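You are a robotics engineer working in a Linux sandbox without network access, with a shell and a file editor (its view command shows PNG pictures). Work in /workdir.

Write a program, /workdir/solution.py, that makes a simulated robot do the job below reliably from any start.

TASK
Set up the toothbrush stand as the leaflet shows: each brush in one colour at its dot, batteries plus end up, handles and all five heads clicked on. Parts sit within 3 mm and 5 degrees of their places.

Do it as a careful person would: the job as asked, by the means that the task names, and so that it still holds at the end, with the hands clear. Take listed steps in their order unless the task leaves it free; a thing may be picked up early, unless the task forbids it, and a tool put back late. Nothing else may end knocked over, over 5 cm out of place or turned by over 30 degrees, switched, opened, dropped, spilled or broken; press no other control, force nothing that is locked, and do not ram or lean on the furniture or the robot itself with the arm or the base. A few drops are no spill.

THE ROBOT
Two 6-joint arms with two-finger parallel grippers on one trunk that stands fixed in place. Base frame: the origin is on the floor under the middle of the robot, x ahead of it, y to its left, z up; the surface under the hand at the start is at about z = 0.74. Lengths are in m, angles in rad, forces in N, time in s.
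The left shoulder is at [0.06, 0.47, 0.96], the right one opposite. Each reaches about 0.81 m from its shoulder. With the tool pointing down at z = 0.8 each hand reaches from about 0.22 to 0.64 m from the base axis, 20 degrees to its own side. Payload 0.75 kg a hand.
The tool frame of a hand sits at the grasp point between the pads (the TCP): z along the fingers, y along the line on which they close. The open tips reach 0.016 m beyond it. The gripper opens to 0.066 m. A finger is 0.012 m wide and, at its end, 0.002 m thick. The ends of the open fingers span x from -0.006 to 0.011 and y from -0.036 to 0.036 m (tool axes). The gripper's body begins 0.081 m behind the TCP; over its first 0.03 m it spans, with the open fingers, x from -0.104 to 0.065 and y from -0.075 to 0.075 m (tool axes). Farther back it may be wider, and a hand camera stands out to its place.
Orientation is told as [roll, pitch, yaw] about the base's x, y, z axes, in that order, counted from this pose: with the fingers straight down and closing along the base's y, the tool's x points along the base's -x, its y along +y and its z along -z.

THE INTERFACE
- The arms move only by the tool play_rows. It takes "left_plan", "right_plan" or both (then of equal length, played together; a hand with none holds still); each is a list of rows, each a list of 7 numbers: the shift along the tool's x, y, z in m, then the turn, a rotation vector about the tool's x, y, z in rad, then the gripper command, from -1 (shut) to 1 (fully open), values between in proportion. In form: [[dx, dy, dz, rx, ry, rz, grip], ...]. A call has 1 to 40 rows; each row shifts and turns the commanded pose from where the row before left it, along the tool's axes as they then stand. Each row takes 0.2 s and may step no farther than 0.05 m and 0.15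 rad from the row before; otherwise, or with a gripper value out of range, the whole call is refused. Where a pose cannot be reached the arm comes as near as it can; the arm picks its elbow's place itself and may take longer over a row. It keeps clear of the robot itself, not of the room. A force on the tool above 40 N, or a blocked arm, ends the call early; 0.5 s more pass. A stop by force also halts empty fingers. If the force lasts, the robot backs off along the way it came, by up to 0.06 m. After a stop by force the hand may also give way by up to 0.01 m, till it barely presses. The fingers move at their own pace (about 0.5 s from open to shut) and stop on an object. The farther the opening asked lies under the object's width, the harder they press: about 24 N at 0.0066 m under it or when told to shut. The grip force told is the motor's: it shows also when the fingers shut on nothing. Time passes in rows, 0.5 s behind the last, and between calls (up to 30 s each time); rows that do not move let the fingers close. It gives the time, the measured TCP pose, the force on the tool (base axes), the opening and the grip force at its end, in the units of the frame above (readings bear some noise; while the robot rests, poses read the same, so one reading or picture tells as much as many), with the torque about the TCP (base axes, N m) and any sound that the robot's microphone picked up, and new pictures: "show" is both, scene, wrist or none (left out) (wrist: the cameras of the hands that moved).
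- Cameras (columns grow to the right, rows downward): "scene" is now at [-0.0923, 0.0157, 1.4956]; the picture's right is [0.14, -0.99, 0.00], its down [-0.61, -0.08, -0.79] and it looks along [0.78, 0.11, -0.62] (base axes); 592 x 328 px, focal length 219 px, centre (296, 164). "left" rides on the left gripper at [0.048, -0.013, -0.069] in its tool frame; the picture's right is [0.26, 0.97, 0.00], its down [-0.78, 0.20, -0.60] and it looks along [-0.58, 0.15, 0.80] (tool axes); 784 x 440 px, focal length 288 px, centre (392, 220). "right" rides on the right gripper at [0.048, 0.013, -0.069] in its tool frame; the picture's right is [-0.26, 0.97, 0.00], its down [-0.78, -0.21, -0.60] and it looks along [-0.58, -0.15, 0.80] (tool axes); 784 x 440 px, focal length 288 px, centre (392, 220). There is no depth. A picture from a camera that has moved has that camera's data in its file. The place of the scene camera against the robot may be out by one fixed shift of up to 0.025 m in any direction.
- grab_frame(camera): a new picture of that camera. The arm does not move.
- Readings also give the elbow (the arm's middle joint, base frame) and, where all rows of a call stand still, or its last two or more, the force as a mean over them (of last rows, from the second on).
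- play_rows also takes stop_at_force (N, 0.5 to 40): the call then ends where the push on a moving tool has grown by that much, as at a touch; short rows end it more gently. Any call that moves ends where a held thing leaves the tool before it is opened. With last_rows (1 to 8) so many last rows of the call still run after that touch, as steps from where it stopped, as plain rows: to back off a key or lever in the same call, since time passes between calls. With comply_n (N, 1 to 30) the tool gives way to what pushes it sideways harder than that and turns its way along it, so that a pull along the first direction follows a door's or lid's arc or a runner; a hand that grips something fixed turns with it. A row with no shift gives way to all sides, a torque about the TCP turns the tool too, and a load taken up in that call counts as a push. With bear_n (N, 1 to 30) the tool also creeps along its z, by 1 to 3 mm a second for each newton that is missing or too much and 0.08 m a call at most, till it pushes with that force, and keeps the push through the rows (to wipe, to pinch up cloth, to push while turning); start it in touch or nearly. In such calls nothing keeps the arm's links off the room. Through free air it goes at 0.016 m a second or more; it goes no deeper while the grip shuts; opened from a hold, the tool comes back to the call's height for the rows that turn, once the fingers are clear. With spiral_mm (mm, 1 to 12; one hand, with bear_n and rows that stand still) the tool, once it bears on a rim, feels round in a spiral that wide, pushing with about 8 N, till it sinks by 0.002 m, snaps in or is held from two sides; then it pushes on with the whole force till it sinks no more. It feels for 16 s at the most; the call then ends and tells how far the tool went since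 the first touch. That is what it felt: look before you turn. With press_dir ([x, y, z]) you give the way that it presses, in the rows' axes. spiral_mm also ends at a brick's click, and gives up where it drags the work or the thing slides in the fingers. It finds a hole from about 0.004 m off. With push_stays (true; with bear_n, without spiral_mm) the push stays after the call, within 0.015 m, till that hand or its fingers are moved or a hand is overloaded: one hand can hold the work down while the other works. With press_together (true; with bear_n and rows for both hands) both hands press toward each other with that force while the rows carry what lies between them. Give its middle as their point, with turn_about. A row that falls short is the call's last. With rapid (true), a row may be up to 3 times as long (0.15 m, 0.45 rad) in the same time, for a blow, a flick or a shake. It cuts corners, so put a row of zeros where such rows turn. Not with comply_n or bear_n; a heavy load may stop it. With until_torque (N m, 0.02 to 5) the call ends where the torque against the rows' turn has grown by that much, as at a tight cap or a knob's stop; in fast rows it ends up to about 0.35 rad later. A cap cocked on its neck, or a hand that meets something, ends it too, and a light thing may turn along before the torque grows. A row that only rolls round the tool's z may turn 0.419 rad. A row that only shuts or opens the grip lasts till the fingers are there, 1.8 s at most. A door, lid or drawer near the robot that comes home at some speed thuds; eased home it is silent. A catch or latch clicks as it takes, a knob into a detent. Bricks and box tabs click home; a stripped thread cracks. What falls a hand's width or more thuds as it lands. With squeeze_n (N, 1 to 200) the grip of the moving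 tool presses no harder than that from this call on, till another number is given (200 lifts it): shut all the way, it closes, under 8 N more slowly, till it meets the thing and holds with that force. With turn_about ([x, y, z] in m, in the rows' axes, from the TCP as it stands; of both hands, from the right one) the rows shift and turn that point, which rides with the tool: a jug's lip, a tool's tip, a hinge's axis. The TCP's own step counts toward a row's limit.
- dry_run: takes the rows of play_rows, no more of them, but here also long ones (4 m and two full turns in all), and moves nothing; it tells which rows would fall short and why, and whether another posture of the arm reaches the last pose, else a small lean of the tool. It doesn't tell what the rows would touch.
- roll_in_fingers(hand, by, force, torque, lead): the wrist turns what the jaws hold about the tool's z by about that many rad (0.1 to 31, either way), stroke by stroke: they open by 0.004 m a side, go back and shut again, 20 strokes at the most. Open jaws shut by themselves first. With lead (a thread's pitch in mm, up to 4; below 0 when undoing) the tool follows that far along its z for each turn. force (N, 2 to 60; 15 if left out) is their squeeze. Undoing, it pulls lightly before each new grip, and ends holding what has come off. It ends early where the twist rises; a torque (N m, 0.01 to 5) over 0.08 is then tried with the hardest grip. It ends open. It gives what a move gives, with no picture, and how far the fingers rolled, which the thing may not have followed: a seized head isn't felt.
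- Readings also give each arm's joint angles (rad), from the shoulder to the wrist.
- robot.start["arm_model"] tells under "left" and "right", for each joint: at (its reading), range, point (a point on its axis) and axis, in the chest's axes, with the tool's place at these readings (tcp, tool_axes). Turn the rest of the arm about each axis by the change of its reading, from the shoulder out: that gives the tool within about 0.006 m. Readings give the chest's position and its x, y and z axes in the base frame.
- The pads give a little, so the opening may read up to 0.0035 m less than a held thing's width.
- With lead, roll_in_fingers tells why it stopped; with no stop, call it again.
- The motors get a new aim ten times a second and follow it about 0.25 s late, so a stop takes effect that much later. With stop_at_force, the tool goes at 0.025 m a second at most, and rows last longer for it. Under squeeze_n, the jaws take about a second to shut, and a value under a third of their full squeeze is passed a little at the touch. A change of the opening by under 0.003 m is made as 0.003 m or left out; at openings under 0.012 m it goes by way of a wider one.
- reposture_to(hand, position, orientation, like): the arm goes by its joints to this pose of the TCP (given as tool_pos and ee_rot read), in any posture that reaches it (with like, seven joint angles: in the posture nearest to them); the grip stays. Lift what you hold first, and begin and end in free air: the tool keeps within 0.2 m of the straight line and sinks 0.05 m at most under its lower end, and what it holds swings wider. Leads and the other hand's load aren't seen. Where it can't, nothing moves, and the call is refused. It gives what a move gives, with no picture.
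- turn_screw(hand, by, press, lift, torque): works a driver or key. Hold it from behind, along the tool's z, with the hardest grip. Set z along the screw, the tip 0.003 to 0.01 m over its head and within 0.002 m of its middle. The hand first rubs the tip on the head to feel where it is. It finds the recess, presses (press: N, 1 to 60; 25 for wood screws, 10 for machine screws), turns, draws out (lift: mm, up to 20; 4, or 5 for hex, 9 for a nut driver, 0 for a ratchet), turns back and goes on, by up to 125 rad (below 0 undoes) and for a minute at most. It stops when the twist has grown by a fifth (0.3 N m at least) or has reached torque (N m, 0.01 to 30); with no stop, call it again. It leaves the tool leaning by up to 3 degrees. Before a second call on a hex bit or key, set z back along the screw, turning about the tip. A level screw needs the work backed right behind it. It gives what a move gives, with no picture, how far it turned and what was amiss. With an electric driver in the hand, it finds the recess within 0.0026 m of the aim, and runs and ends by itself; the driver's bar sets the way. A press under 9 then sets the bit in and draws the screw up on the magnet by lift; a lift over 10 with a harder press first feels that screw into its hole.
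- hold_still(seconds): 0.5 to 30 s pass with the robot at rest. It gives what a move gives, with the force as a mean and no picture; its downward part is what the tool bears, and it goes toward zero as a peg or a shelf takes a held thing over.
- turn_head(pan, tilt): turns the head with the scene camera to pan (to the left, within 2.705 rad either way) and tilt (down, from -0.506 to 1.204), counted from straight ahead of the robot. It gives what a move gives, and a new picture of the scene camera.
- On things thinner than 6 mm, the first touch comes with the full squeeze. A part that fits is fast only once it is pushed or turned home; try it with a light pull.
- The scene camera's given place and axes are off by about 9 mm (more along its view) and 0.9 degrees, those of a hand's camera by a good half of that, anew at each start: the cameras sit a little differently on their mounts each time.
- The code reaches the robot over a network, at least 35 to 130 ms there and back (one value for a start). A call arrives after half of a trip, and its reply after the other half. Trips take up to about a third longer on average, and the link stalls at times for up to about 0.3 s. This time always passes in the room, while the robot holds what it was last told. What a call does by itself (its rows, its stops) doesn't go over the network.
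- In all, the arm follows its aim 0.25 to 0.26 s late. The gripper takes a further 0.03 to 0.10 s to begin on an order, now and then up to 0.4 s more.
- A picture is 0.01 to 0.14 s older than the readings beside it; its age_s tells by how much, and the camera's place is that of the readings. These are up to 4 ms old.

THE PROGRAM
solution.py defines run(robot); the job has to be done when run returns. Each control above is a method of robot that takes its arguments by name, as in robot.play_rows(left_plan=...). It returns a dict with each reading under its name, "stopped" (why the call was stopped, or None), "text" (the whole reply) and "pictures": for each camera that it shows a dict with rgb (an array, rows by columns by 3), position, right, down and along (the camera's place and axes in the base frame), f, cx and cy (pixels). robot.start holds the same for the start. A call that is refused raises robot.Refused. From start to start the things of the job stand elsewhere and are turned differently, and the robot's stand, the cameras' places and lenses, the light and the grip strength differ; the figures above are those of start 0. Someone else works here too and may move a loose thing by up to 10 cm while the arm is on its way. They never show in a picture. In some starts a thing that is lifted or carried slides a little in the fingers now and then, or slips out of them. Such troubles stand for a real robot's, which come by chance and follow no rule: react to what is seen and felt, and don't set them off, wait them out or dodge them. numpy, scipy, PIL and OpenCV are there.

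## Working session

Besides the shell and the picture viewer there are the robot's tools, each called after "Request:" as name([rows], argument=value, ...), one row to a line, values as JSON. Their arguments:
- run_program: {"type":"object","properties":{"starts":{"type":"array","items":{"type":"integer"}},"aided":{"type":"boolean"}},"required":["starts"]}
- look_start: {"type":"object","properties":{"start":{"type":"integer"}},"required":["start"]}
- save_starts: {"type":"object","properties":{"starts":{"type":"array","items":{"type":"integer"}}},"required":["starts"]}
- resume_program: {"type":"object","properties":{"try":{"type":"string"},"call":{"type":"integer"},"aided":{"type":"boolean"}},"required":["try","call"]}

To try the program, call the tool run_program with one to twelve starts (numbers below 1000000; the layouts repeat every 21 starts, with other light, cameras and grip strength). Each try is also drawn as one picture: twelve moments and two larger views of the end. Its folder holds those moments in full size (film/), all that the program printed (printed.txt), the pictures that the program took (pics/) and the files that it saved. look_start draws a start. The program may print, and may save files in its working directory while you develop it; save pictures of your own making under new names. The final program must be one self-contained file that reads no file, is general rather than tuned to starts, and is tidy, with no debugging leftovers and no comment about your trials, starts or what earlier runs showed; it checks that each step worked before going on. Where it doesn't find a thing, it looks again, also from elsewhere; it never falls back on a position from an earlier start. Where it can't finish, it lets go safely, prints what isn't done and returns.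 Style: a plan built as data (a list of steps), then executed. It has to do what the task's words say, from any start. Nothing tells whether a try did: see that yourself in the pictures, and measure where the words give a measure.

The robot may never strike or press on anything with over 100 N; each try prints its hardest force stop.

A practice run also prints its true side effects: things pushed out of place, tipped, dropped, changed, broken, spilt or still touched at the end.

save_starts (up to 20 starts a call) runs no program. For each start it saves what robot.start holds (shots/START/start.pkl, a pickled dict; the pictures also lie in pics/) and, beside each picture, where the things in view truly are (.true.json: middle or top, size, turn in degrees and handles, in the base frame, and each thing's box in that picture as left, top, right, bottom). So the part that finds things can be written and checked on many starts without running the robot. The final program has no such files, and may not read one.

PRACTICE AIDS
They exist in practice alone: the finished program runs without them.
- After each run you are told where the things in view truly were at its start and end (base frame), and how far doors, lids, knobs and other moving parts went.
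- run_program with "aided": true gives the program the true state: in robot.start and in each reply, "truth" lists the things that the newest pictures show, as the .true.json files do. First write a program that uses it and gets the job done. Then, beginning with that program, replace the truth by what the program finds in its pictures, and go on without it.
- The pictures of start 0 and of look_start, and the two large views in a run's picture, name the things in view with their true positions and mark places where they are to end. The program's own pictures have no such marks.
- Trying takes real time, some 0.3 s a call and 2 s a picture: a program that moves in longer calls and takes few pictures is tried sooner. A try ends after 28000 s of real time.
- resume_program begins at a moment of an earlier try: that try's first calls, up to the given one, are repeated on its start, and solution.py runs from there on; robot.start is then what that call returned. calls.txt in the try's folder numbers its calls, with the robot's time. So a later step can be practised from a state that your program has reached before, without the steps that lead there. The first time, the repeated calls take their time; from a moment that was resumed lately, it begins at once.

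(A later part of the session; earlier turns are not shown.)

```bash
cd /workdir; for d in runs/028_*; do echo "== $d"; grep -E "TROUBLE|AGAIN|^drag|DOUBT|NOT H|Not done|MARK|^True|^False" $d/printed.txt | sed 's/.*AGAIN/AGAIN/; s/.*NOT H/NOT H/; s/  */ /g; s/MARK \([0-9]*\) \([0-9]*\)/#\1:\2/' | cut -c1-90 | uniq | tr '\n' ' '; echo; grep -E "^TRUE" $d/printed.txt | sed 's/ stand .*//; s/TRUE //; s/battery case/case/; s/brush //; s/marker //; s/  */ /g; s/ tilt 0$//' | grep -E "handle|head|tube|hood" | tr '\n' ';'; echo; done
```

```text
== runs/028_start1
True [] drag 0.6 [ 0.4 0.01 197. ] [((146, -34.6), 9)] [] drag -0.1 [ 0.4 -0. -166.11] [] [] #0:125 AGAIN #1:178 #2:222 DOUBT #3:260 AGAIN #4:324 #5:370 #6:412 AGAIN #7:481 DOUBT #8:530 DOUBT #9:579 #10:628 #11:671 #12:718 #13:768 #14:815 #15:859 #16:907 AGAIN #17:1004 AGAIN #18:1085 AGAIN NOT HOME DOUBT AGAIN NOT HOME AGAIN TROUBLE Trouble('the tube did not go in') 1411 DOUBT AGAIN NOT HOME AGAIN TROUBLE Lost('the stand is not where it was') 1747 
blue handle [-0.7 -0.4 -0. ] yaw 1.0;pink handle [-0.1 0.2 -0. ] yaw 1.0;green handle [-0.8 -0.1 -0. ] yaw 1.0;dust hood [ 0.5 0.8 -0.3] yaw -180.0;
== runs/028_start10
True [] drag 1.9 [ 0.4 -0.03 164. ] [((146, 34.6), 7), ((146, 34.6), 7)] [] drag 0.7 [ 0.39 -0.06 169.54] [((146, 34.6), 8)] [] drag -0.6 [ 0.39 -0.06 169.17] [] [] #0:155 #1:187 #2:224 AGAIN #3:282 #4:325 AGAIN #5:385 #6:437 AGAIN #7:497 TROUBLE Lost('the pink handle is not where it was') 508 
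blue handle [ 0.2 -0. -0. ] yaw 4.0;
== runs/028_start18
True [] drag 0.4 [ 0.37 -0.02 27.39] [((-128, 0), 6)] [] drag -0.6 [ 0.38 -0.02 26.91] [] [] #0:126 AGAIN #1:196 AGAIN #2:256 #3:302 #4:349 #5:385 #6:420 #7:460 #8:508 AGAIN #9:571 #10:624 #11:670 #12:734 #13:783 #14:828 #15:875 #16:962 #17:1034 #18:1071 #19:1118 
blue handle [ 0.3 -1.4 -0. ] yaw 0.0;pink handle [ 0.3 -0.4 -0. ] yaw 1.0;green handle [ 0.3 0.5 -0. ] yaw 0.0;head [-109.3 -1.2 -0.1] yaw 3.0;dust hood [ 1.4 1.2 -0.3] yaw -180.0;toothpaste tube [ 1. -1.5 0. ] yaw -2.0;
== runs/028_start26
True [] drag 1.0 [ 0.37 -0.04 -155.03] [((146, -34.6), 8), ((146, -34.6), 6)] [] drag 0.5 [ 0.38 -0.04 -154.95] [((146, -34.6), 6)] [] drag -0.7 [ 0.39 -0.05 -156.51] [] [] #0:153 AGAIN #1:217 #2:254 #3:309 #4:353 #5:391 #6:432 #7:474 #8:517 #9:562 AGAIN #10:636 #11:685 #12:731 #13:780 #14:830 #15:875 AGAIN #16:950 #17:1010 #18:1046 NOT HOME AGAIN TROUBLE Lost('the stand is not where it was') 1198 AGAIN TROUBLE Trouble('the tube did not go in') 1431 DOUBT #19:1511 
blue handle [-0.3 0.9 -0. ] yaw 0.0;pink handle [ 0.2 0.2 -0. ] yaw 0.0;green handle [-0.2 -0. -0. ] yaw 0.0;head [ 39.1 241. -124.1] yaw 62.0;head [ -16.8 241.4 -124.1] yaw 62.0;head [ -70.9 241. -124.1] yaw 62.0;head [-131.5 225.6 -10.1] yaw 62.0;head [ 0.5 -1.3 0.9] yaw -3.0;dust hood [-0.7 -0.9 -0.3] yaw -180.0;toothpaste tube [ -2.6 -13. 2. ] yaw 1.0 tilt 16;
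== runs/028_start3
True ['pink case'] drag 0.5 [ 0.37 -0.05 -142.59] [((-17.5, 0), 7)] [] drag -0.5 [ 0.36 -0.05 -142.54] [] [] #0:126 #1:161 #2:200 #3:236 #4:272 AGAIN #5:388 #6:439 #7:494 #8:546 #9:594 #10:648 #11:696 #12:745 #13:791 #14:836 #15:879 #16:927 #17:980 AGAIN #18:1033 DOUBT AGAIN #19:1219 
blue handle [-1.2 0.4 -0. ] yaw 0.0;pink handle [-0.6 0.1 -0. ] yaw 1.0;green handle [-0.8 0.4 -0. ] yaw 0.0;head [-0.4 0.3 -0.1] yaw -6.0 tilt 1;dust hood [-0.3 0.2 -0.3] yaw 0.0;toothpaste tube [-0.7 0.5 -0. ] yaw -2.0;
== runs/028_start30
True [] drag 1.4 [ 0.36 0.01 -135.12] [((-17.5, 0), 7), ((181.4, 0), 7)] ['hood'] drag 0.5 [ 0.37 0.02 -134.88] [((181.4, 0), 7)] [] drag -0.8 [ 0.38 0.01 -136.75] [] [] #0:187 NOT HOME #1:223 #2:268 #3:301 #4:341 #5:378 #6:419 #7:466 #8:510 #9:550 #10:596 #11:639 #12:687 #13:742 #14:794 #15:838 #16:896 #17:946 #18:986 DOUBT #19:1078 TROUBLE DeadEnd('no way to bring the cup to its place') 1078 Not done: cup at the cup socket: no way to bring the cup to its place 
blue handle [ 0.2 0.1 -0. ] yaw 1.0;pink handle [-0.3 -0.2 -0. ] yaw 1.0;green handle [-0.1 0.3 -0. ] yaw 1.0;dust hood [-0.1 0.4 -0.3] yaw -180.0;toothpaste tube [-0.3 -0.6 0. ] yaw -4.0;
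== runs/028_start35
True [] drag 1.1 [ 0.37 -0.05 -134.04] [((146, 34.6), 9), ((181.4, 0), 7)] [] drag 0.4 [ 0.41 -0.02 -124.89] [((-128, 0), 4)] [] drag -0.2 [ 0.42 -0.01 -124.25] [] [] #0:154 #1:201 #2:234 AGAIN NOT HOME #3:351 #4:390 #5:432 #6:480 AGAIN #7:534 AGAIN #8:589 AGAIN #9:657 #10:715 #11:768 #12:830 #13:894 #14:947 #15:999 #16:1055 AGAIN #17:1121 #18:1163 AGAIN DOUBT #19:1276 
blue handle [-0.1 0. -0. ] yaw 1.0;pink handle [ 0.3 0. -0. ] yaw 0.0;green handle [-0. -0.5 -0. ] yaw 0.0;dust hood [-0.2 -0.2 -0.3] yaw 0.0;toothpaste tube [ 0.2 -1.1 -0. ] yaw -7.0;
== runs/028_start7
True [] drag 1.0 [ 0.38 0.01 207.85] [((181.4, 0), 9), ((146, -34.6), 5)] [] TROUBLE Stopped('the left hand was stopped: stopped in row 34 (left hand): the held thing  drag 0.5 [ 0.38 0.01 -150.99] [((146, -34.6), 7)] [] TROUBLE Stopped('the left hand was stopped: stopped in row 21 (left hand): the held thing  drag 0.4 [ 0.37 0.01 -153.48] [((-17.5, 0), 4)] [] drag -1.1 [ 0.37 0.01 -152.8 ] [] [] #0:201 AGAIN #1:273 #2:308 #3:340 #4:383 #5:421 #6:466 #7:506 AGAIN #8:584 #9:628 #10:674 #11:727 #12:781 #13:843 #14:896 #15:939 #16:983 #17:1034 AGAIN #18:1125 TROUBLE Trouble('the fingers did not get round the tube') 1177 TROUBLE Trouble('the fingers did not get round the tube') 1198 TROUBLE Trouble('the fingers did not get round the tube') 1222 TROUBLE Trouble('the fingers did not get round the tube') 1245 TROUBLE Trouble('the fingers did not get round the tube') 1269 TROUBLE Trouble('the fingers did not get round the tube') 1290 #19:1290 TROUBLE Stopped('the left hand was stopped: out of reach') 1310 TROUBLE Stopped('the left hand was stopped: out of reach') 1311 TROUBLE Stopped('the left hand was stopped: out of reach') 1312 TROUBLE Stopped('the left hand was stopped: out of reach') 1313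 TROUBLE Stopped('the left hand was stopped: out of reach') 1314 TROUBLE Stopped('the left hand was stopped: out of reach') 1315 TROUBLE Stopped('the left hand was stopped: out of reach') 1316 TROUBLE Stopped('the left hand was stopped: out of reach') 1317 TROUBLE Stopped('the left hand was stopped: out of reach') 1318 TROUBLE Stopped('the left hand was stopped: out of reach') 1319 TROUBLE Stopped('the left hand was stopped: out of reach') 1320 TROUBLE Stopped('the left hand was stopped: out of reach') 1321 Not done: tube at the tube socket: the fingers did not get round the tube Not done: cup at the cup socket: the left hand was stopped: out of reach Not done: clearing the hands: the left hand was stopped: out of reach 
blue handle [ 0.7 -1. -0. ] yaw 1.0;pink handle [ 0.3 0.3 -0. ] yaw 1.0;green handle [ 0.3 0.4 -0. ] yaw 0.0;dust hood [ 0.5 0.3 -0.3] yaw -180.0;
```

```bash
cd /workdir; ls; wc -l src/*; ls tools; cat build.py; cat tools/x_log.py; cat tools/x5.py; cat tools/x7.py
```

```text
build.py
pics
runs
shots
solution.py
src
start0
tools
view
   110 src/10_geometry.py
   192 src/20_shapes.py
   114 src/30_arm.py
   333 src/40_vision.py
   323 src/50_hand.py
   143 src/60_world.py
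   363 src/65_eyes.py
   138 src/70_grasps.py
    46 src/75_plan.py
   149 src/78_slide.py
   479 src/80_work.py
   206 src/90_job.py
  2596 total
a2.py
a_.py
base.py
cal0.py
cal1.py
col0.py
col1.py
core0.py
crop.py
db0.py
db1.py
dbg.py
e1.py
e11.py
e12.py
feas.py
hd.py
hull.py
kin.py
mont.py
prof.py
s.sh
show.py
sol.py
stand0.py
stand1.py
stand2.py
stiff.py
t1.py
t10.py
t11.py
t12.py
t13.py
t14.py
t15.py
t16.py
t17.py
t18.py
t19.py
t2.py
t20.py
t21.py
t22.py
t23.py
t24.py
t25.py
t26.py
t3.py
t4.py
t5.py
t6.py
t7.py
t8.py
t9.py
top.py
vis0.py
x1.py
x2.py
x3.py
x4.py
x5.py
x6.py
x7.py
x_log.py
import glob,sys
txt=''.join(open(f).read() for f in sorted(glob.glob('/workdir/src/[0-9]*.py')))
import re
txt=re.sub(r'\n{4,}','\n\n\n',txt).rstrip()+'\n'
open('/workdir/tools/sol.py','w').write(txt)
for f in sys.argv[1:]: txt+='\n\n'+open(f).read()
open('/workdir/solution.py','w').write(txt)
print(txt.count('\n'),'lines')
import pickle as _pk, time as _tm
class Recorder:
    def __init__(s,robot):
        s._r=robot;s.start=robot.start;s.Refused=robot.Refused;s.calls=[];REC.append(s);s.shot=None
    def __getattr__(s,name):
        def call(**k):
            if len(s.calls)>CAP:raise KeyboardInterrupt
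            r=getattr(s._r,name)(**k);q=dict(r,pictures={c:{a:b for a,b in p.items() if a!='rgb'} for c,p in (r.get('pictures') or {}).items()});s.calls.append((name,k,q));s.shot=len(s.calls)-1;return r
        return call
    def save(s,extra=None): _pk.dump((s.start,s.calls,(extra,NOTES)),open('log.pkl','wb'))

NOTES=[];CAP=2200
def NOTE(tag,thing,view,found,step):
    print(f'  [{REC[0].shot}]{tag} {thing.name} m{found.match:.2f}/{found.merit(thing):.2f} n{found.count}',(step[:3]*1e3).round(1),(step[3:]/DEG).round(1))
    NOTES.append((tag,thing.name,REC[0].shot,view.pose,view.tool,view.opening,view.hand.white.copy(),found.pose))
REC=[]
def told(r,name):
    return [(t['centre'],t['yaw'],t['tilt']) for t in r.get('truth') or [] if name(t['name'])]
def TRUTH(hand,part,stand):
    T=REC[0].calls[REC[0].shot][2].get('truth') or []
    st=[t for t in T if 'stand' in t['name']]
    if not st:return
    S=level(*st[0]['centre'][:2],TABLE,st[0]['yaw']*DEG);want=localise(stand.pose,part.middle)
    c=[t for t in T if part.kind in t['name'] and 'board' not in t['name'] and (part.kind!='battery' or t['name']=='battery')]
    if not c:return
    t=min(c,key=lambda t:length(localise(S,np.array(t['centre']))-want))
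    print('TRUE',t['name'],((localise(S,np.array(t['centre']))-want)*1e3).round(1),'yaw',wrap(t['yaw']-st[0]['yaw'],360),'tilt',t['tilt'],'stand',st[0]['centre'][:2],st[0]['yaw'])
def CLOCK():
    t=[c[2].get('t') for c in REC[0].calls[-5:] if c[2].get('t')]
    return f'call {len(REC[0].calls)} t{t[-1] if t else 0:.0f} cpu{_tm.process_time():.0f}'
def SAVE(job,step):
    print('MARK',PLAN.index(step),len(REC[0].calls))
_Job=Job
class Job(_Job):
    def run(s):
        try:super().run()
        finally:s.place.robot.save([(t.name,t.pose) for t in s.place.things()])
_run=run
def run(robot):
    np.set_printoptions(precision=2,suppress=True,linewidth=190)
    try:_run(Recorder(robot))
    except KeyboardInterrupt:print('CAPPED')
    print('END',CLOCK())
FULL=list(PLAN)
_fin=finished
def finished(stand):
    global PLAN
    keep,PLAN=PLAN,FULL
    try:return _fin(stand)
    finally:PLAN=keep
PLAN=[s for s in FULL if s.socket not in('pink','green') and s.kind not in('battery',)]
```

```bash
cd /workdir; cat src/10_geometry.py src/20_shapes.py
```

```text
"""Sets up the toothbrush stand as its leaflet shows.

The hand cameras find every thing by fitting its known shape to the pictures.
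Views of the stand calibrate both arms.  The stand is slid to where both arms
reach all of it, and the parts are then put on in the order of the leaflet,
each one steered by camera, pushed home and checked.

Lengths are in metres and angles in radians, except in the shape tables (mm).
A pose is a 4 x 4 matrix.
"""
import copy
import itertools
from dataclasses import dataclass, field, replace

import cv2
import numpy as np
from scipy.spatial.distance import cdist
from scipy.spatial.transform import Rotation

# ---------------------------------------------------------------- geometry

MM = 0.001
DEG = np.pi / 180
TABLE = 0.74
X, Y, Z = np.eye(3)


class Trouble(Exception):
    """A step did not work out."""


class DeadEnd(Trouble):
    """A step cannot work out, however often it is tried."""


def turn(vector):
    """Rotation matrix of a rotation vector."""
    return cv2.Rodrigues(np.asarray(vector, float))[0]


def turn_vector(matrix):
    return Rotation.from_matrix(matrix).as_rotvec()


def frame(position=(0, 0, 0), rotation=np.eye(3)):
    pose = np.eye(4)
    pose[:3, :3], pose[:3, 3] = rotation, position
    return pose


def level(x, y, z, yaw=0.0):
    """An upright pose."""
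    return frame((x, y, z), turn(Z * yaw))


def yaw_of(pose):
    return np.arctan2(pose[1, 0], pose[0, 0])


def wrap(angle, period=2 * np.pi):
    return (angle + period / 2) % period - period / 2


def invert(pose):
    return frame(-pose[:3, 3] @ pose[:3, :3], pose[:3, :3].T)


def carry(pose, points):
    """Points of a frame, told in its parent frame."""
    return points @ pose[:3, :3].T + pose[:3, 3]


def localise(pose, points):
    """Points of the parent frame, told in the frame."""
    return (points - pose[:3, 3]) @ pose[:3, :3]


def shifted(pose, shift):
    moved = pose.copy()
    moved[..., :3, 3] += shift
    return moved


def nudged(pose, step):
    """The pose shifted by step[:3] and turned about its origin by step[3:]."""
    return frame(pose[:3, 3] + step[:3], turn(step[3:]) @ pose[:3, :3])


def step_between(start, end):
    """The step that nudges one pose into another."""
    return np.r_[end[:3, 3] - start[:3, 3],
                 turn_vector(end[:3, :3] @ start[:3, :3].T)]


def length(vectors):
    return np.linalg.norm(vectors, axis=-1)


def unit(vectors):
    return vectors / (length(vectors)[..., None] + 1e-12)


def angle_between(a, b):
    return np.arccos(np.clip(unit(a) @ unit(b), -1, 1))


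def ramp(value, low, high):
    """0 at low, 1 at high, straight in between."""
    return np.clip((value - low) / (high - low), 0, 1)


# ------------------------------------------------------------------ shapes

class Loft:
    """A solid given by rounded-rectangle sections along its z axis.

    A section is (z, radius, colour) or (z, (half x, half y, corner), colour),
    in mm; the colour is that of the surface from there to the next section.
    """

    def __init__(self, sections, place=np.eye(4), centres=((0, 0),)):
        self.place = place
        self.centres = np.pad(np.resize(centres, (len(sections), 2)) * MM,
                              ((1, 1), (0, 0)), "edge")
        self.flat = sections[0][0] == sections[-1][0]
        sections = [(sections[0][0], 0, sections[0][2]), *sections,
                    (sections[-1][0], 0, None)]
        self.z = np.array([s[0] for s in sections]) * MM
        self.size = np.array([np.ones(3) * s[1] for s in sections]) * MM
        self.colours = [s[2] for s in sections[:-1]]
        straight = self.size[:, :2] - self.size[:, 2:]
        angles, corners = [], []
        signs = np.array([(1, -1), (1, 1), (-1, 1), (-1, -1), (1, -1)])
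        for side in range(4):
            count = int(straight[:, 1 - side % 2].max() / (2 * MM))
            for share in (np.arange(count) + 0.5) / max(count, 1):
                angles.append(side * np.pi / 2)
                corners.append(signs[side] + share * (signs[side + 1] - signs[side]))
            for share in np.linspace(0, 1, 13)[:None if straight.any() else -1]:
                angles.append((side + share) * np.pi / 2)
                corners.append(signs[side + 1])
        out = np.c_[np.cos(angles), np.sin(angles)]
        rings = self.centres[:, None] + straight[:, None] * corners + self.size[:, None, 2:] * out
        self.rings = np.dstack([rings, self.z[:, None] + 0 * rings[..., 0]])
        self.along = np.c_[-out[:, 1], out[:, 0], 0 * out[:, 0]]
        self.rise = np.diff(self.rings, axis=0)
        self.normals = unit(np.cross(self.along, self.rise))

    def distance(self, points):
        """Distance to the solid (below zero inside), from points of its owner."""
        points = localise(self.place, points)
        z = self.z[1:-1] + 1e-7 * np.arange(len(self.z) - 2)
        half_x, half_y, corner, x, y = (np.interp(points[..., 2], z, column)
                                        for column in np.c_[self.size, self.centres][1:-1].T)
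        dx = np.abs(points[..., 0] - x) - half_x + corner
        dy = np.abs(points[..., 1] - y) - half_y + corner
        side = (np.hypot(np.maximum(dx, 0), np.maximum(dy, 0))
                + np.minimum(np.maximum(dx, dy), 0) - corner)
        end = np.maximum(z[0] - points[..., 2], points[..., 2] - z[-1])
        return (np.hypot(np.maximum(side, 0), np.maximum(end, 0))
                + np.minimum(np.maximum(side, end), 0))

    def outline(self, eye, spacing):
        """Edges seen from the eye, as (colour, points, tangents, inward)."""
        eye = localise(self.place, eye)
        facing = (self.normals * (eye - self.rings[:-1])).sum(-1)
        front = facing > 0
        edges = []
        for k, colour in enumerate(self.colours):
            if self.z[k + 1] - self.z[k] > 2 * MM:
                for i in np.flatnonzero(front[k] != np.roll(front[k], 1)):
                    share = facing[k, i] / (facing[k, i] - facing[k, i - 1])
                    foot, rise, normal = (a[k, i] + share * (a[k, i - 1] - a[k, i])
                                          for a in (self.rings, self.rise, self.normals))
                    count = max(1, int(length(rise) / spacing))
                    points = foot + (np.arange(count)[:, None] + 0.5) / count * rise
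                    edges.append((colour, points, rise + 0 * points, -normal + 0 * points))
            if k:
                ring = self.rings[k]
                run = np.cumsum(length(ring - np.roll(ring, 1, axis=0))) // spacing
                picked = run != np.roll(run, 1)
                below, above = self.colours[k - 1], colour
                convex = (self.rise[k] * self.normals[k - 1]).sum(-1) < -1e-6
                seam = front[k - 1] & front[k] & (below != above)
                lower = front[k - 1] & ~front[k] & convex
                upper = ~front[k - 1] & front[k] & (convex | self.flat)
                if above in PLAIN:
                    lower = lower | seam
                else:
                    upper = upper | seam
                edges.append((below, *(a[lower & picked] for a in
                                       (ring, self.along, -self.rise[k - 1]))))
                edges.append((above, *(a[upper & picked] for a in
                                       (ring, self.along, self.rise[k]))))
        rotation = self.place[:3, :3].T
        return [(colour, carry(self.place, points), along @ rotation, inward @ rotation)
                for colour, points, along, inward in edges if colour and len(points)]


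class Shape:
    """The lofts of one thing; flat ones are marks on its surface."""

    def __init__(self, *lofts):
        self.lofts = lofts
        self.solids = [loft for loft in lofts if not loft.flat]
        self.skin = np.vstack([carry(loft.place, loft.rings[1:-1].reshape(-1, 3))
                               for loft in self.solids])
        self.low, self.high = self.skin.min(0), self.skin.max(0)
        self.middle = (self.low + self.high) / 2
        self.radius = length(self.skin - self.middle).max()
        self.height = self.high[2]

    def distance(self, points):
        return np.min([loft.distance(points) for loft in self.solids], axis=0)


def mark(size, colour, x, y, z, rotation=np.eye(3)):
    return Loft([(0, size, colour)], frame(np.array([x, y, z]) * MM, rotation))


PLAIN = ("white", "steel", "black", "shade")
FRONT = turn(X * np.pi / 2)
COLOURS = ("blue", "pink", "green")
STAND_TOP = 27
SOCKET_X = {"tube": -157.5, "blue": -100, "pink": -45, "green": 10, "hood": 71.5, "cup": 146}
PEG_Y = 15
HANDLE_HOLES = [level(x * MM, 57.5 * MM, 6 * MM) for x in (-56, 0, 56)]
HEAD_PEGS = [level(x * MM, 28 * MM, 12 * MM) for x in (-80, -40, 0, 40, 80)]
RING_POSTS = [level(x * MM, -28 * MM, 20 * MM) for x in (-56, 0, 56)]

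STAND = Shape(
    Loft([(0, (190, 42.5, 14), "side"), (STAND_TOP, (190, 42.5, 14), "white")]),
    *[mark(5.25, colour, SOCKET_X[colour], -29, STAND_TOP) for colour in COLOURS])
HANDLE_BOARD = Shape(Loft([(0, (85, 87.5, 8), "shade"), (18, (85, 87.5, 8), "wood")]))
PEG_BOARD = Shape(Loft([(0, (100, 50, 4), "shade"), (12, (100, 50, 4), "wood")]))
LEAFLET = Shape(Loft([(0, (215, 5, 1), "white"), (280, (215, 25, 1), "white")],
                     centres=[(0, 3), (0, 100)]))
BATTERY = Shape(Loft([(0, 7.15, "black"), (36, 7.15, "red"), (49, 7.15, "steel")]))
BRUSH = frame(Z * 65.8 * MM, FRONT)
STEM = Loft([(0, 7.35, "white"), (12, 7.3, "white"), (25, 6.2, "white"), (42, 4.1, "white"),
             (60, 3.45, "white")])
HEAD = Shape(STEM, Loft([(-3, 4.2, "white"), (-0.95, 6.35, "white"), (3.1, 6.35, "white"),
                         (3.1, 5.7, "white"), (10.4, 5.7, "shade")], BRUSH))
TUFTED_HEAD = Shape(
    STEM, Loft([(-3, 4.2, "white"), (-0.95, 6.35, "white"), (3.1, 6.35, "shade")], BRUSH),
    *[Loft([(3.1, 1, "shade"), (10.4, 1, "shade")],
           BRUSH @ level(0, 0, 0, angle * DEG) @ frame(X * radius * MM))
      for radius, pitch in ((4.8, 30), (2.3, 72)) for angle in range(0, 360, pitch)])
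HOOD = Shape(Loft([(0, (19.8, 32.8, 9), "clear"), (83, (19.8, 32.8, 9), "clear"),
                   (84.7, (17.8, 30.8, 7), "clear")]))
TUBE = Shape(Loft([(0, 14, "white"), *((z, (x, y, y), "red") for z, x, y in (
    (21, 14, 14), (35, 14.5, 13.4), (50, 15.45, 12.1), (65, 16.6, 9.6), (80, 18.1, 6.6),
    (95, 19.6, 3.6), (110, 20.9, 1), (122, 21.4, 0.3)))]))
CUP = Shape(Loft([(0, 25, "yellow"), (82, 28.75, "yellow")]))


def case_shape(colour):
    return Shape(Loft([(0, 13, colour), (36, 13, colour), (36, 10.25, colour),
                       (44, 10.25, colour)]))


def handle_shape(colour):
    return Shape(Loft([(0, 13.2, colour), (28, 13.2, "white"), (45, 13.2, "white"),
                       (82, 11.3, "white"), (82, 5.8, "white"), (89, 5.8, "white"),
                       (89, 3, "steel"), (108, 3, "steel")]),
                 mark((5.5, 7.5, 5.5), colour, 0, -13.6, 48, FRONT))


def ring_shape(colour):
    return Shape(Loft([(0, 10.8, colour), (8, 10.8, colour)]))


@dataclass(eq=False)
class Thing:
    """A thing on the map; one that rides on a board or the stand has a seat on it."""
    name: str
    kind: str
    shape: Shape
    colour: str
    pose: np.ndarray = None
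    carrier: "Thing" = None
    seat: np.ndarray = None

    def at(self, pose):
        """The same thing in another pose."""
        return replace(self, pose=pose)

    @property
    def seated(self):
        return self.carrier is not None and self.carrier.kind == "stand"

    @property
    def upright(self):
        return self.pose[2, 2] > np.cos(12 * DEG)

    @property
    def middle(self):
        return carry(self.pose, self.shape.middle)

    def distance(self, points):
        return self.shape.distance(localise(self.pose, points))
```

```bash
cd /workdir; cat src/30_arm.py src/40_vision.py
```

```text
# -------------------------------------------------------------- kinematics

UPPER_ARM = np.array([0.05955, 0, 0.3])
FOREARM = 0.3
HAND_LENGTH = 0.1998
POINTING_DOWN = np.diag([-1.0, 1.0, -1.0])
JOINT_RANGE = np.array([[-2.1, -1.78, 0.37, -2.3, 0.12, -3.03], [2.1, 1.215, 2.98, 2.3, 2.18, 3.03]])
TRUNK_FRONT, TRUNK_TOP = 0.24, 0.85
JOINT_RESERVE = np.array([0.08, -0.02, 0.08, 0.08, 0.08, 0.08])


def tool_pose(position, azimuth, tilt):
    """The tool with level jaws, leaning by tilt so that it points out along azimuth."""
    return frame(position, turn(Z * azimuth) @ turn(Y * -tilt) @ POINTING_DOWN)


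class Arm:
    """Joints: waist, shoulder, elbow, forearm roll, wrist pitch, wrist roll."""

    def __init__(self, side):
        self.sign = 1 if side == "left" else -1
        self.shoulder = np.array([0.06, 0.47 * self.sign, 0.96])
        self.sense = np.array([-1, 1, 1, -1, 1, -1]) if side == "left" else np.ones(6)
        self.offsets = np.zeros(6)

    def chain(self, joints):
        """The tool's pose, and a point and the axis of each joint."""
        rotation, point, points, axes = np.eye(3), self.shoulder, [], []
        links = (0 * Z, UPPER_ARM, FOREARM * Z, 0 * Z, 0 * Z, HAND_LENGTH * Z)
        for angle, axis, link in zip(joints, (Z, Y, Y, Z, Y, Z), links):
            points.append(point)
            axes.append(rotation @ axis)
            rotation = rotation @ turn(axis * angle)
            point = point + rotation @ link
        return frame(point, rotation), np.array(points), np.array(axes)

    def tool(self, joints):
        return self.chain(joints)[0]

    def jacobian(self, joints):
        tool, points, axes = self.chain(joints)
        return np.vstack([np.cross(axes, tool[:3, 3] - points).T, axes.T])

    def joints(self, tools):
        """Elbow-up joint angles for one tool pose or many."""
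        wrist = tools[..., :3, 3] - HAND_LENGTH * tools[..., :3, 2] - self.shoulder
        upper, lean = length(UPPER_ARM), np.arctan2(UPPER_ARM[0], UPPER_ARM[2])
        bend = np.arccos(np.clip((length(wrist) ** 2 - upper ** 2 - FOREARM ** 2)
                                 / (2 * upper * FOREARM), -1, 1))
        waist = np.arctan2(wrist[..., 1], wrist[..., 0])
        shoulder = (np.arctan2(length(wrist[..., :2]), wrist[..., 2]) - lean
                    - np.arctan2(FOREARM * np.sin(bend), upper + FOREARM * np.cos(bend)))
        elbow = bend + lean
        forearm = Rotation.from_euler("ZY", np.stack([waist, shoulder + elbow], -1))
        rest = np.swapaxes(forearm.as_matrix(), -1, -2) @ tools[..., :3, :3]
        return np.stack([waist, shoulder, elbow,
                         np.arctan2(rest[..., 1, 2], rest[..., 0, 2]),
                         np.arccos(np.clip(rest[..., 2, 2], -1, 1)),
                         np.arctan2(rest[..., 2, 1], -rest[..., 2, 0])], -1)

    def leeway(self, tools):
        """How far these poses are from the joints' limits (rad) and from the trunk (dm)."""
        joints, (low, high) = self.joints(tools) - self.offsets, JOINT_RANGE
        palm = tools[..., 0, 3] - 0.08 * tools[..., 0, 2]
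        trunk = 10 * np.maximum(palm - TRUNK_FRONT, tools[..., 2, 3] - TRUNK_TOP)
        return np.minimum((np.minimum(joints - low, high - joints) - JOINT_RESERVE).min(-1), trunk)


# Finger sections in the tool frame, mm: z, lowest and highest x, and how far
# its inner and outer face lie beyond half the opening.
FINGER = np.array([(15.7, -1.3, 8.8, 0, 1.8), (8, -4, 10.3, 0.7, 5.2), (0, -6.8, 11.9, 1.5, 8.7),
                   (-9, -10, 13.7, 2.3, 12.6), (-18, -13.1, 15.5, 3.2, 16.5),
                   (-32, -20, 19, 4.5, 22), (-44, -25, 26, 6, 25), (-56, -30, 32, 8, 27),
                   (-72, -22, 22, 9, 27)]) * MM
# Balls that fill the gripper's body, mm: xs, ys, zs, radius.
BODY = [((-16, 0, 16), np.linspace(-64, 64, 11), (-91,), 13),
        ((36, 52), (-16, 0, 16), (-84,), 14),
        ((-24, 0), (-16, 16), (-120,), 20),
        ((-50, -75), (-12, 12), (-128,), 16),
        ((-100,), (-12, 12), (-118,), 18),
        ((0,), (0,), (-155, -185, -210), 32)]
FULL_OPEN = 0.066


def finger_points(opening, side):
    """Corners of one finger's sections in the tool frame."""
    return np.array([(x, side * (opening / 2 + y), z) for z, *spans in FINGER
                     for x in spans[:2] for y in spans[2:]])


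def fingertips(opening):
    """The straight-edged ends of both fingers as a shape in the tool frame."""
    ends, lofts = FINGER[[4, 0]] / MM, []
    for side in (-1, 1):
        lofts.append(Loft(
            [(z, ((high - low) / 2, (outer - inner) / 2, 0.1), "finger")
             for z, low, high, inner, outer in ends],
            centres=[((low + high) / 2, side * (opening / MM + inner + outer) / 2)
                     for z, low, high, inner, outer in ends]))
        lofts[-1].colours[0] = None
    return Shape(*lofts)


def gripper_balls(opening):
    """Rows of (x, y, z, radius) that stand for the gripper."""
    balls = [(x, side * (opening / 2 + y), z, 0) for z, low, high, inner, outer in FINGER
             for x in np.linspace(low, high, 2 + int((high - low) / 0.014))
             for y in np.linspace(inner, outer, 2 + int((outer - inner) / 0.014))
             for side in (-1, 1)]
    balls += [np.array([*centre, radius]) * MM for *spans, radius in BODY
              for centre in itertools.product(*spans)]
    return np.array(balls)


# ------------------------------------------------------------------ vision

CLIPPED = 250
EDGE_SPACING = 4
# Colour: hue from, hue to (degrees), then ramps for saturation up, saturation
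# down, brightness up and brightness down; brightness is 1 for the lit stand.
ANY = (-2, -1)
NEVER = (9, 8)
PALETTE = {
    "red": (-3, 17, (0.19, 0.27), NEVER, (0.08, 0.14), NEVER),
    "pink": (-62, -3, (0.06, 0.10), NEVER, (0.08, 0.14), NEVER),
    "green": (92, 165, (0.08, 0.13), NEVER, (0.06, 0.12), NEVER),
    "blue": (195, 232, (0.13, 0.19), NEVER, (0.06, 0.12), NEVER),
    "yellow": (34, 58, (0.22, 0.28), NEVER, (0.08, 0.14), NEVER),
    "wood": (28, 52, (0.07, 0.11), (0.29, 0.24), (0.30, 0.45), NEVER),
    "table": (8, 29, (0.03, 0.06), (0.3, 0.25), (0.05, 0.1), (0.95, 0.8)),
    "clear": (175, 245, (0.01, 0.035), (0.22, 0.17), (0.15, 0.25), NEVER),
    "white": (-360, 360, ANY, (0.11, 0.06), (0.25, 0.45), NEVER),
    "side": (-360, 360, ANY, (0.11, 0.06), (0.25, 0.45), NEVER),
    "steel": (-360, 360, ANY, (0.13, 0.07), (0.08, 0.2), NEVER),
    "black": (-360, 360, ANY, (0.14, 0.08), ANY, (0.36, 0.22)),
    "finger": (-360, 360, ANY, NEVER, ANY, (0.5, 0.25)),
    "shade": (-360, 360, ANY, NEVER, ANY, NEVER),
}


def likeness(rgb, colour, lenient=False):
    """How much, from 0 to 1, white-balanced pixels look like a colour.

    A lenient rating allows for glare, shade and light thrown back by other things.
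    """
    low, high, *ramps = PALETTE[colour]
    if lenient:
        ramps = np.array(ramps) * [[0.5], [1.4], [0.5], [1.5]]
    red, green, blue = np.moveaxis(rgb, -1, 0)
    total = red + green + blue + 0.08
    warm, yellow = (red - (green + blue) / 2) / total, 0.866 * (green - blue) / total
    hue = (np.degrees(np.arctan2(yellow, warm)) + 80) % 360 - 80
    saturation, brightness = np.hypot(warm, yellow), rgb.max(-1)
    score = ramp(np.minimum(hue - low, high - hue), -3, 3)
    for value, ends in zip((saturation, saturation, brightness, brightness), ramps):
        score = score * ramp(value, *ends)
    return score.astype(np.float32)


class View:
    """A picture with the pose of its camera."""

    def __init__(self, picture, pose, white):
        self.picture, self.raw, self.white = picture, picture["rgb"], white.astype(np.float32)
        self.focal = picture["f"]
        self.centre = np.array([picture["cx"], picture["cy"]]) - 0.5
        self.pose = pose
        self.free = np.zeros(self.raw.shape[:2], np.uint8)
        self.free[2:-2, 2:-2] = 1

    @property
    def eye(self):
        return self.pose[:3, 3]

    def pixels(self, points):
        local = localise(self.pose, points)
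        return local[..., :2] / np.maximum(local[..., 2:], 0.002) * self.focal + self.centre

    def on_plane(self, pixels, z):
        """Where the rays through these pixels come down to a height."""
        flat = (np.asarray(pixels) - self.centre) / self.focal
        rays = np.concatenate([flat, 1 + 0 * flat[..., :1]], -1) @ self.pose[:3, :3].T
        return self.eye + rays * (z - self.eye[2]) / np.minimum(rays[..., 2:], -1e-3)

    def colours(self, pixels, blur=0):
        """The white-balanced colours at some pixels."""
        raw = sample(cv2.GaussianBlur(self.raw, (0, 0), blur) if blur else self.raw, pixels)
        rgb = raw / self.white
        return np.where(raw < CLIPPED, rgb, rgb.max(-1, keepdims=True))

    def looks(self, colour, pixels):
        """How much some pixels look like a colour."""
        return likeness(self.colours(pixels, 0.7), colour)

    def shows(self, points):
        return sample(self.free, self.pixels(points)) > 0

    def hull(self, points, canvas=None):
        """Paints the convex outline of some points."""
        canvas = np.zeros_like(self.free) if canvas is None else canvas
        corners = np.clip(self.pixels(points), -2e4, 2e4) * 8
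        return cv2.fillConvexPoly(canvas, cv2.convexHull(corners.astype(np.int32)), 1, shift=3)

    def hide_fingers(self, tool, opening):
        fingers = np.zeros_like(self.free)
        for side in (-1, 1):
            corners = carry(tool, finger_points(opening, side))
            for first in range(0, len(corners) - 4, 4):
                self.hull(corners[first:first + 8], fingers)
        dark = cv2.dilate(fingers, disc(7))
        dark[dark > 0] = self.looks("black", np.argwhere(dark)[:, ::-1]) > 0.5
        dark = cv2.morphologyEx(dark, cv2.MORPH_OPEN, disc(2))
        fingers = cv2.erode(fingers, disc(5)) | (cv2.dilate(fingers, disc(5)) & dark)
        self.free &= 1 - cv2.dilate(fingers, disc(2))

    def hide_gripper(self, tool, opening):
        """Leaves out the other hand's fingers and body."""
        self.hide_fingers(tool, opening)
        body = np.array([ball[:3] + ball[3] * way for ball in gripper_balls(opening) if ball[3]
                         for way in (X, Y, Z, -X, -Y, -Z)])
        self.free &= 1 - self.hull(carry(tool, body))


def disc(radius):
    return cv2.getStructuringElement(cv2.MORPH_ELLIPSE, (2 * radius + 1,) * 2)


def sample(image, pixels):
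    """The image's values at any pixel positions; zero outside it."""
    count = pixels.size // 2
    grid = np.zeros((count // 256 + 1, 256, 2), np.float32)
    grid.reshape(-1, 2)[:count] = np.clip(pixels, -9, 9999).reshape(-1, 2)
    values = cv2.remap(image, grid, None, cv2.INTER_LINEAR).reshape(-1, *image.shape[2:])
    return values[:count].reshape(pixels.shape[:-1] + image.shape[2:])


def hidden(points, eye, things):
    """Which points lie behind or inside one of the things."""
    blocked = np.zeros(len(points), bool)
    rays, reach = unit(eye - points), length(eye - points)
    for thing in things:
        along = ((thing.middle - points) * rays).sum(1)
        miss = length(points + rays * along[:, None] - thing.middle)
        live = np.flatnonzero((miss < thing.shape.radius) & ~blocked)
        run = np.maximum(along[live] - thing.shape.radius, 1.2 * MM)
        end = np.minimum(along + thing.shape.radius, reach)
        while len(live):
            gap = thing.distance(points[live] + rays[live] * run[:, None])
            blocked[live[(gap < -0.3 * MM) & (run < end[live])]] = True
            run = run + np.clip(0.7 * gap, 1.5 * MM, 20 * MM)
            going = ~blocked[live] & (run < end[live])
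            live, run = live[going], run[going]
    return blocked


class Outline:
    """The visible edge points of a thing in a view, kept in its own or another frame."""

    def __init__(self, view, thing, others=(), relative=np.eye(4)):
        self.view = view
        eye = localise(thing.pose, view.eye)
        spacing = EDGE_SPACING * length(view.eye - thing.middle) / view.focal
        edges = [edge for loft in thing.shape.lofts for edge in loft.outline(eye, spacing)]
        colours = np.concatenate([[edge[0]] * len(edge[1]) for edge in edges] or [[]])
        points, along, inward = (np.vstack([edge[i] for edge in edges] or [np.zeros((0, 3))])
                                 for i in (1, 2, 3))
        world = carry(thing.pose, points)
        seen = view.shows(world)
        seen[seen] = ~hidden(world[seen], view.eye, [thing, *others])
        self.share = seen.sum() / max(len(seen), 1)
        self.colours, self.points = colours[seen], carry(relative, points[seen])
        self.along, self.inward = (unit(way[seen]) @ relative[:3, :3].T for way in (along, inward))

    def search(self, pose, reach, credit):
        """Looks across each edge, reach pixels either way, for the true edge.

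        Credit is what a sharp edge counts for even where its colour is wrong.
        """
        view = self.view
        pixels = view.pixels(carry(pose, self.points))
        along, inward = (view.pixels(carry(pose, self.points + 0.1 * MM * way)) - pixels
                         for way in (self.along, self.inward))
        along = unit(along)
        out = np.c_[-along[:, 1], along[:, 0]]
        self.out = out = out * -np.sign((out * inward).sum(1))[:, None]
        stride = 0.5 if reach < 8 else 1.0
        offsets = stride * np.arange(-int(reach / stride) - 6, int(reach / stride) + 7)
        line = pixels[:, None] + offsets[:, None] * out[:, None]
        rgb = sum(view.colours(line + k * along[:, None]) for k in (-1, 0, 1)) / 3
        like = np.zeros(rgb.shape[:2])
        for colour in set(self.colours):
            rows = self.colours == colour
            like[rows] = 0.4 * likeness(rgb[rows], colour) + 0.6 * likeness(rgb[rows], colour, True)

        def moved(values, by):
            return values[:, 6 + by:values.shape[1] - 6 + by]

        inside, outside = (sum(moved(like, way * k) for k in (3, 4, 5)) / 3 for way in (-1, 1))
        change = length(moved(rgb, 1) - moved(rgb, -1)) / (length(moved(rgb, 0)) + 0.2)
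        free = sample(view.free, line)
        score = (np.sqrt(change) * np.maximum(inside * (1 - 0.6 * outside), credit)
                 * moved(free, -2) * moved(free, 2))
        near = np.exp(-0.5 * (offsets[6:-6] / reach) ** 2)
        best, rows = np.argmax(score * near, axis=1), np.arange(len(pixels))
        window = rgb[rows[:, None], best[:, None] + 6 + np.arange(-4, 5)]
        contrast = unit(window[:, -1] + window[:, -2] - window[:, 0] - window[:, 1])
        slope = np.maximum((np.diff(window, axis=1) * contrast[:, None]).sum(-1), 0) ** 2
        middle = slope @ np.arange(-3.5, 4) / (slope.sum(1) + 1e-12)
        self.found = pixels + (offsets[best + 6] + stride * middle)[:, None] * out
        rivals = np.where(out @ out.T > 0.7, cdist(self.found, pixels), np.inf)
        own = length(self.found - pixels) < rivals.min(1, initial=np.inf) + 1
        self.weight = ramp(score[rows, best], 0.06, 0.25) * own

    def misfit(self, pose):
        """Pixels from the model's edges to the found ones, and their slope by a nudge."""
        world = carry(pose, self.points)
        local = localise(self.view.pose, world)
        depth = np.maximum(local[:, 2:], 0.002)
        slope = np.c_[self.out, -(self.out * local[:, :2] / depth).sum(1)]
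        slope = slope * self.view.focal / depth @ self.view.pose[:3, :3].T
        return (((self.found - self.view.pixels(world)) * self.out).sum(1),
                np.c_[slope, np.cross(world - pose[:3, 3], slope)])


@dataclass
class Fit:
    pose: np.ndarray
    information: np.ndarray
    match: float
    count: int
    share: float
    outlines: list = field(repr=False)
    agreed: np.ndarray = field(repr=False)
    sharpness: float

    def agreeing(self, colours):
        """The share of the edges of these colours that the pictures bear out."""
        chosen = np.concatenate([np.isin(outline.colours, colours) for outline in self.outlines])
        return self.agreed[chosen].sum() / max(chosen.sum(), 8)

    def merit(self, thing):
        return np.sqrt(self.match * self.agreeing([thing.colour]))


def doubt(shift, tilt, pose=np.eye(4)):
    """Information matrix for spreads (mm, degrees) along a pose's axes."""
    axes = np.kron(np.eye(2), pose[:3, :3])
    spread = np.r_[np.ones(3) * shift * MM, np.ones(3) * tilt * DEG]
    return axes @ np.diag(spread ** -2.0) @ axes.T


def fit(thing, views, prior, reach, others=(), guess=None, riders=(), credit=0):
    """Fits the edges of a thing and its riders to the views, within a prior about its pose."""
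    trial = thing.at(thing.pose if guess is None else guess)
    others = [other for other in others if other not in riders and (
        other.shape is not thing.shape or length(other.middle - thing.middle) > 8 * MM)]
    places = [np.eye(4), *(invert(thing.pose) @ rider.pose for rider in riders)]
    reaches = [reach * 0.6 ** k for k in range(9) if reach * 0.6 ** k > 3] + [3, 2.5]
    for number, reach in enumerate(reaches):
        if number in (0, 2, len(reaches) - 1):
            group = [one.at(trial.pose @ place) for one, place in zip([thing, *riders], places)]
            outlines = [Outline(view, one, [*others, *(two for two in group if two is not one)], place)
                        for view in views for one, place in zip(group, places)]
        for outline in outlines:
            outline.search(trial.pose, reach, credit)
        weight = np.concatenate([outline.weight for outline in outlines])
        scale = max(0.6, reach / 4)
        for _ in range(3):
            errors, slopes = (np.concatenate(parts) for parts in
                              zip(*(outline.misfit(trial.pose) for outline in outlines)))
            trust = weight / (1 + (errors / scale) ** 2) / (1.5 * scale) ** 2
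            information = slopes.T @ (slopes * trust[:, None])
            pull = slopes.T @ (trust * errors) + prior @ step_between(trial.pose, thing.pose)
            trial.pose = nudged(trial.pose, np.linalg.solve(information + prior, pull))
    agreed = weight * (np.abs(errors) < 1.3)
    return Fit(trial.pose, information, agreed.sum() / max(len(agreed), 1), len(agreed),
               max(outline.share for outline in outlines), outlines, agreed,
               weight @ np.exp(-errors ** 2) / max(len(agreed), 1))


def track(thing, view, prior, guesses, others=(), riders=()):
    """The best of several fits to one view of a thing that is known to be about there."""
    def worth(found):
        step = step_between(thing.pose, found.pose)
        return found.match + 0.3 * found.agreeing(COLOURS) - 0.01 * step @ prior @ step

    return max((fit(thing, [view], prior, reach, others, guess, riders, 0.3 * (reach < 7))
                for guess, reach in guesses), key=worth)


def evidence(views, colour, points):
    """From -1 (something else) over 0 (unseen) to 1 (that colour) for each point."""
    total, seen = np.zeros((2, *points.shape[:-1]))
    for view in views:
        shown = view.shows(points)
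        weight = (0.35 / length(points[shown] - view.eye)) ** 2
        total[shown] += weight * (2 * view.looks(colour, view.pixels(points[shown])) - 1)
        seen[shown] += weight
    return ((total - 0.05) / (seen + 0.1)).astype(np.float32)


class Ground:
    """A map of the table seen from above."""

    def __init__(self, xs, ys, cell):
        self.cell = cell
        self.xy = np.stack(np.meshgrid(np.arange(*xs, cell), np.arange(*ys, cell),
                                       indexing="ij"), -1)

    def at(self, z):
        return np.dstack([self.xy, z + 0 * self.xy[..., 0]])

    def evidence(self, views, colour, z):
        return evidence(views, colour, self.at(z))

    def best_place(self, layers, yaws, span):
        """The (score, x, y, yaw) at which patterns best match their evidence.

        A layer is an evidence map and a function giving weights at local points.
        """
        half = int(span / self.cell)
        steps = np.arange(-half, half + 1) * self.cell
        grid = np.stack(np.meshgrid(steps, steps, [0], indexing="ij"), -1)[:, :, 0]
        best = (-np.inf,)
        for yaw in yaws:
            local, score = grid @ turn(Z * yaw), 0
            for signs, pattern in layers:
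                weights = pattern(local).astype(np.float32)
                score = score + cv2.filter2D(signs, -1, weights / np.abs(weights).sum(),
                                             borderType=cv2.BORDER_CONSTANT) / len(layers)
            cell = np.unravel_index(score.argmax(), score.shape)
            best = max(best, (score[cell], *self.xy[cell], yaw))
        return best


def slab_pattern(shape, rim=0.02):
    """Weights for a slab's top: for its colour within, against it all round."""
    def pattern(points):
        gap = shape.distance(points + Z * shape.height)
        return 1.0 * (gap <= 0) - (gap > 4 * MM) * (gap < rim)
    return pattern


def spot_pattern(x, y, radius):
    return lambda points: 1.0 * (length(points - [x, y, 0]) < radius)
```

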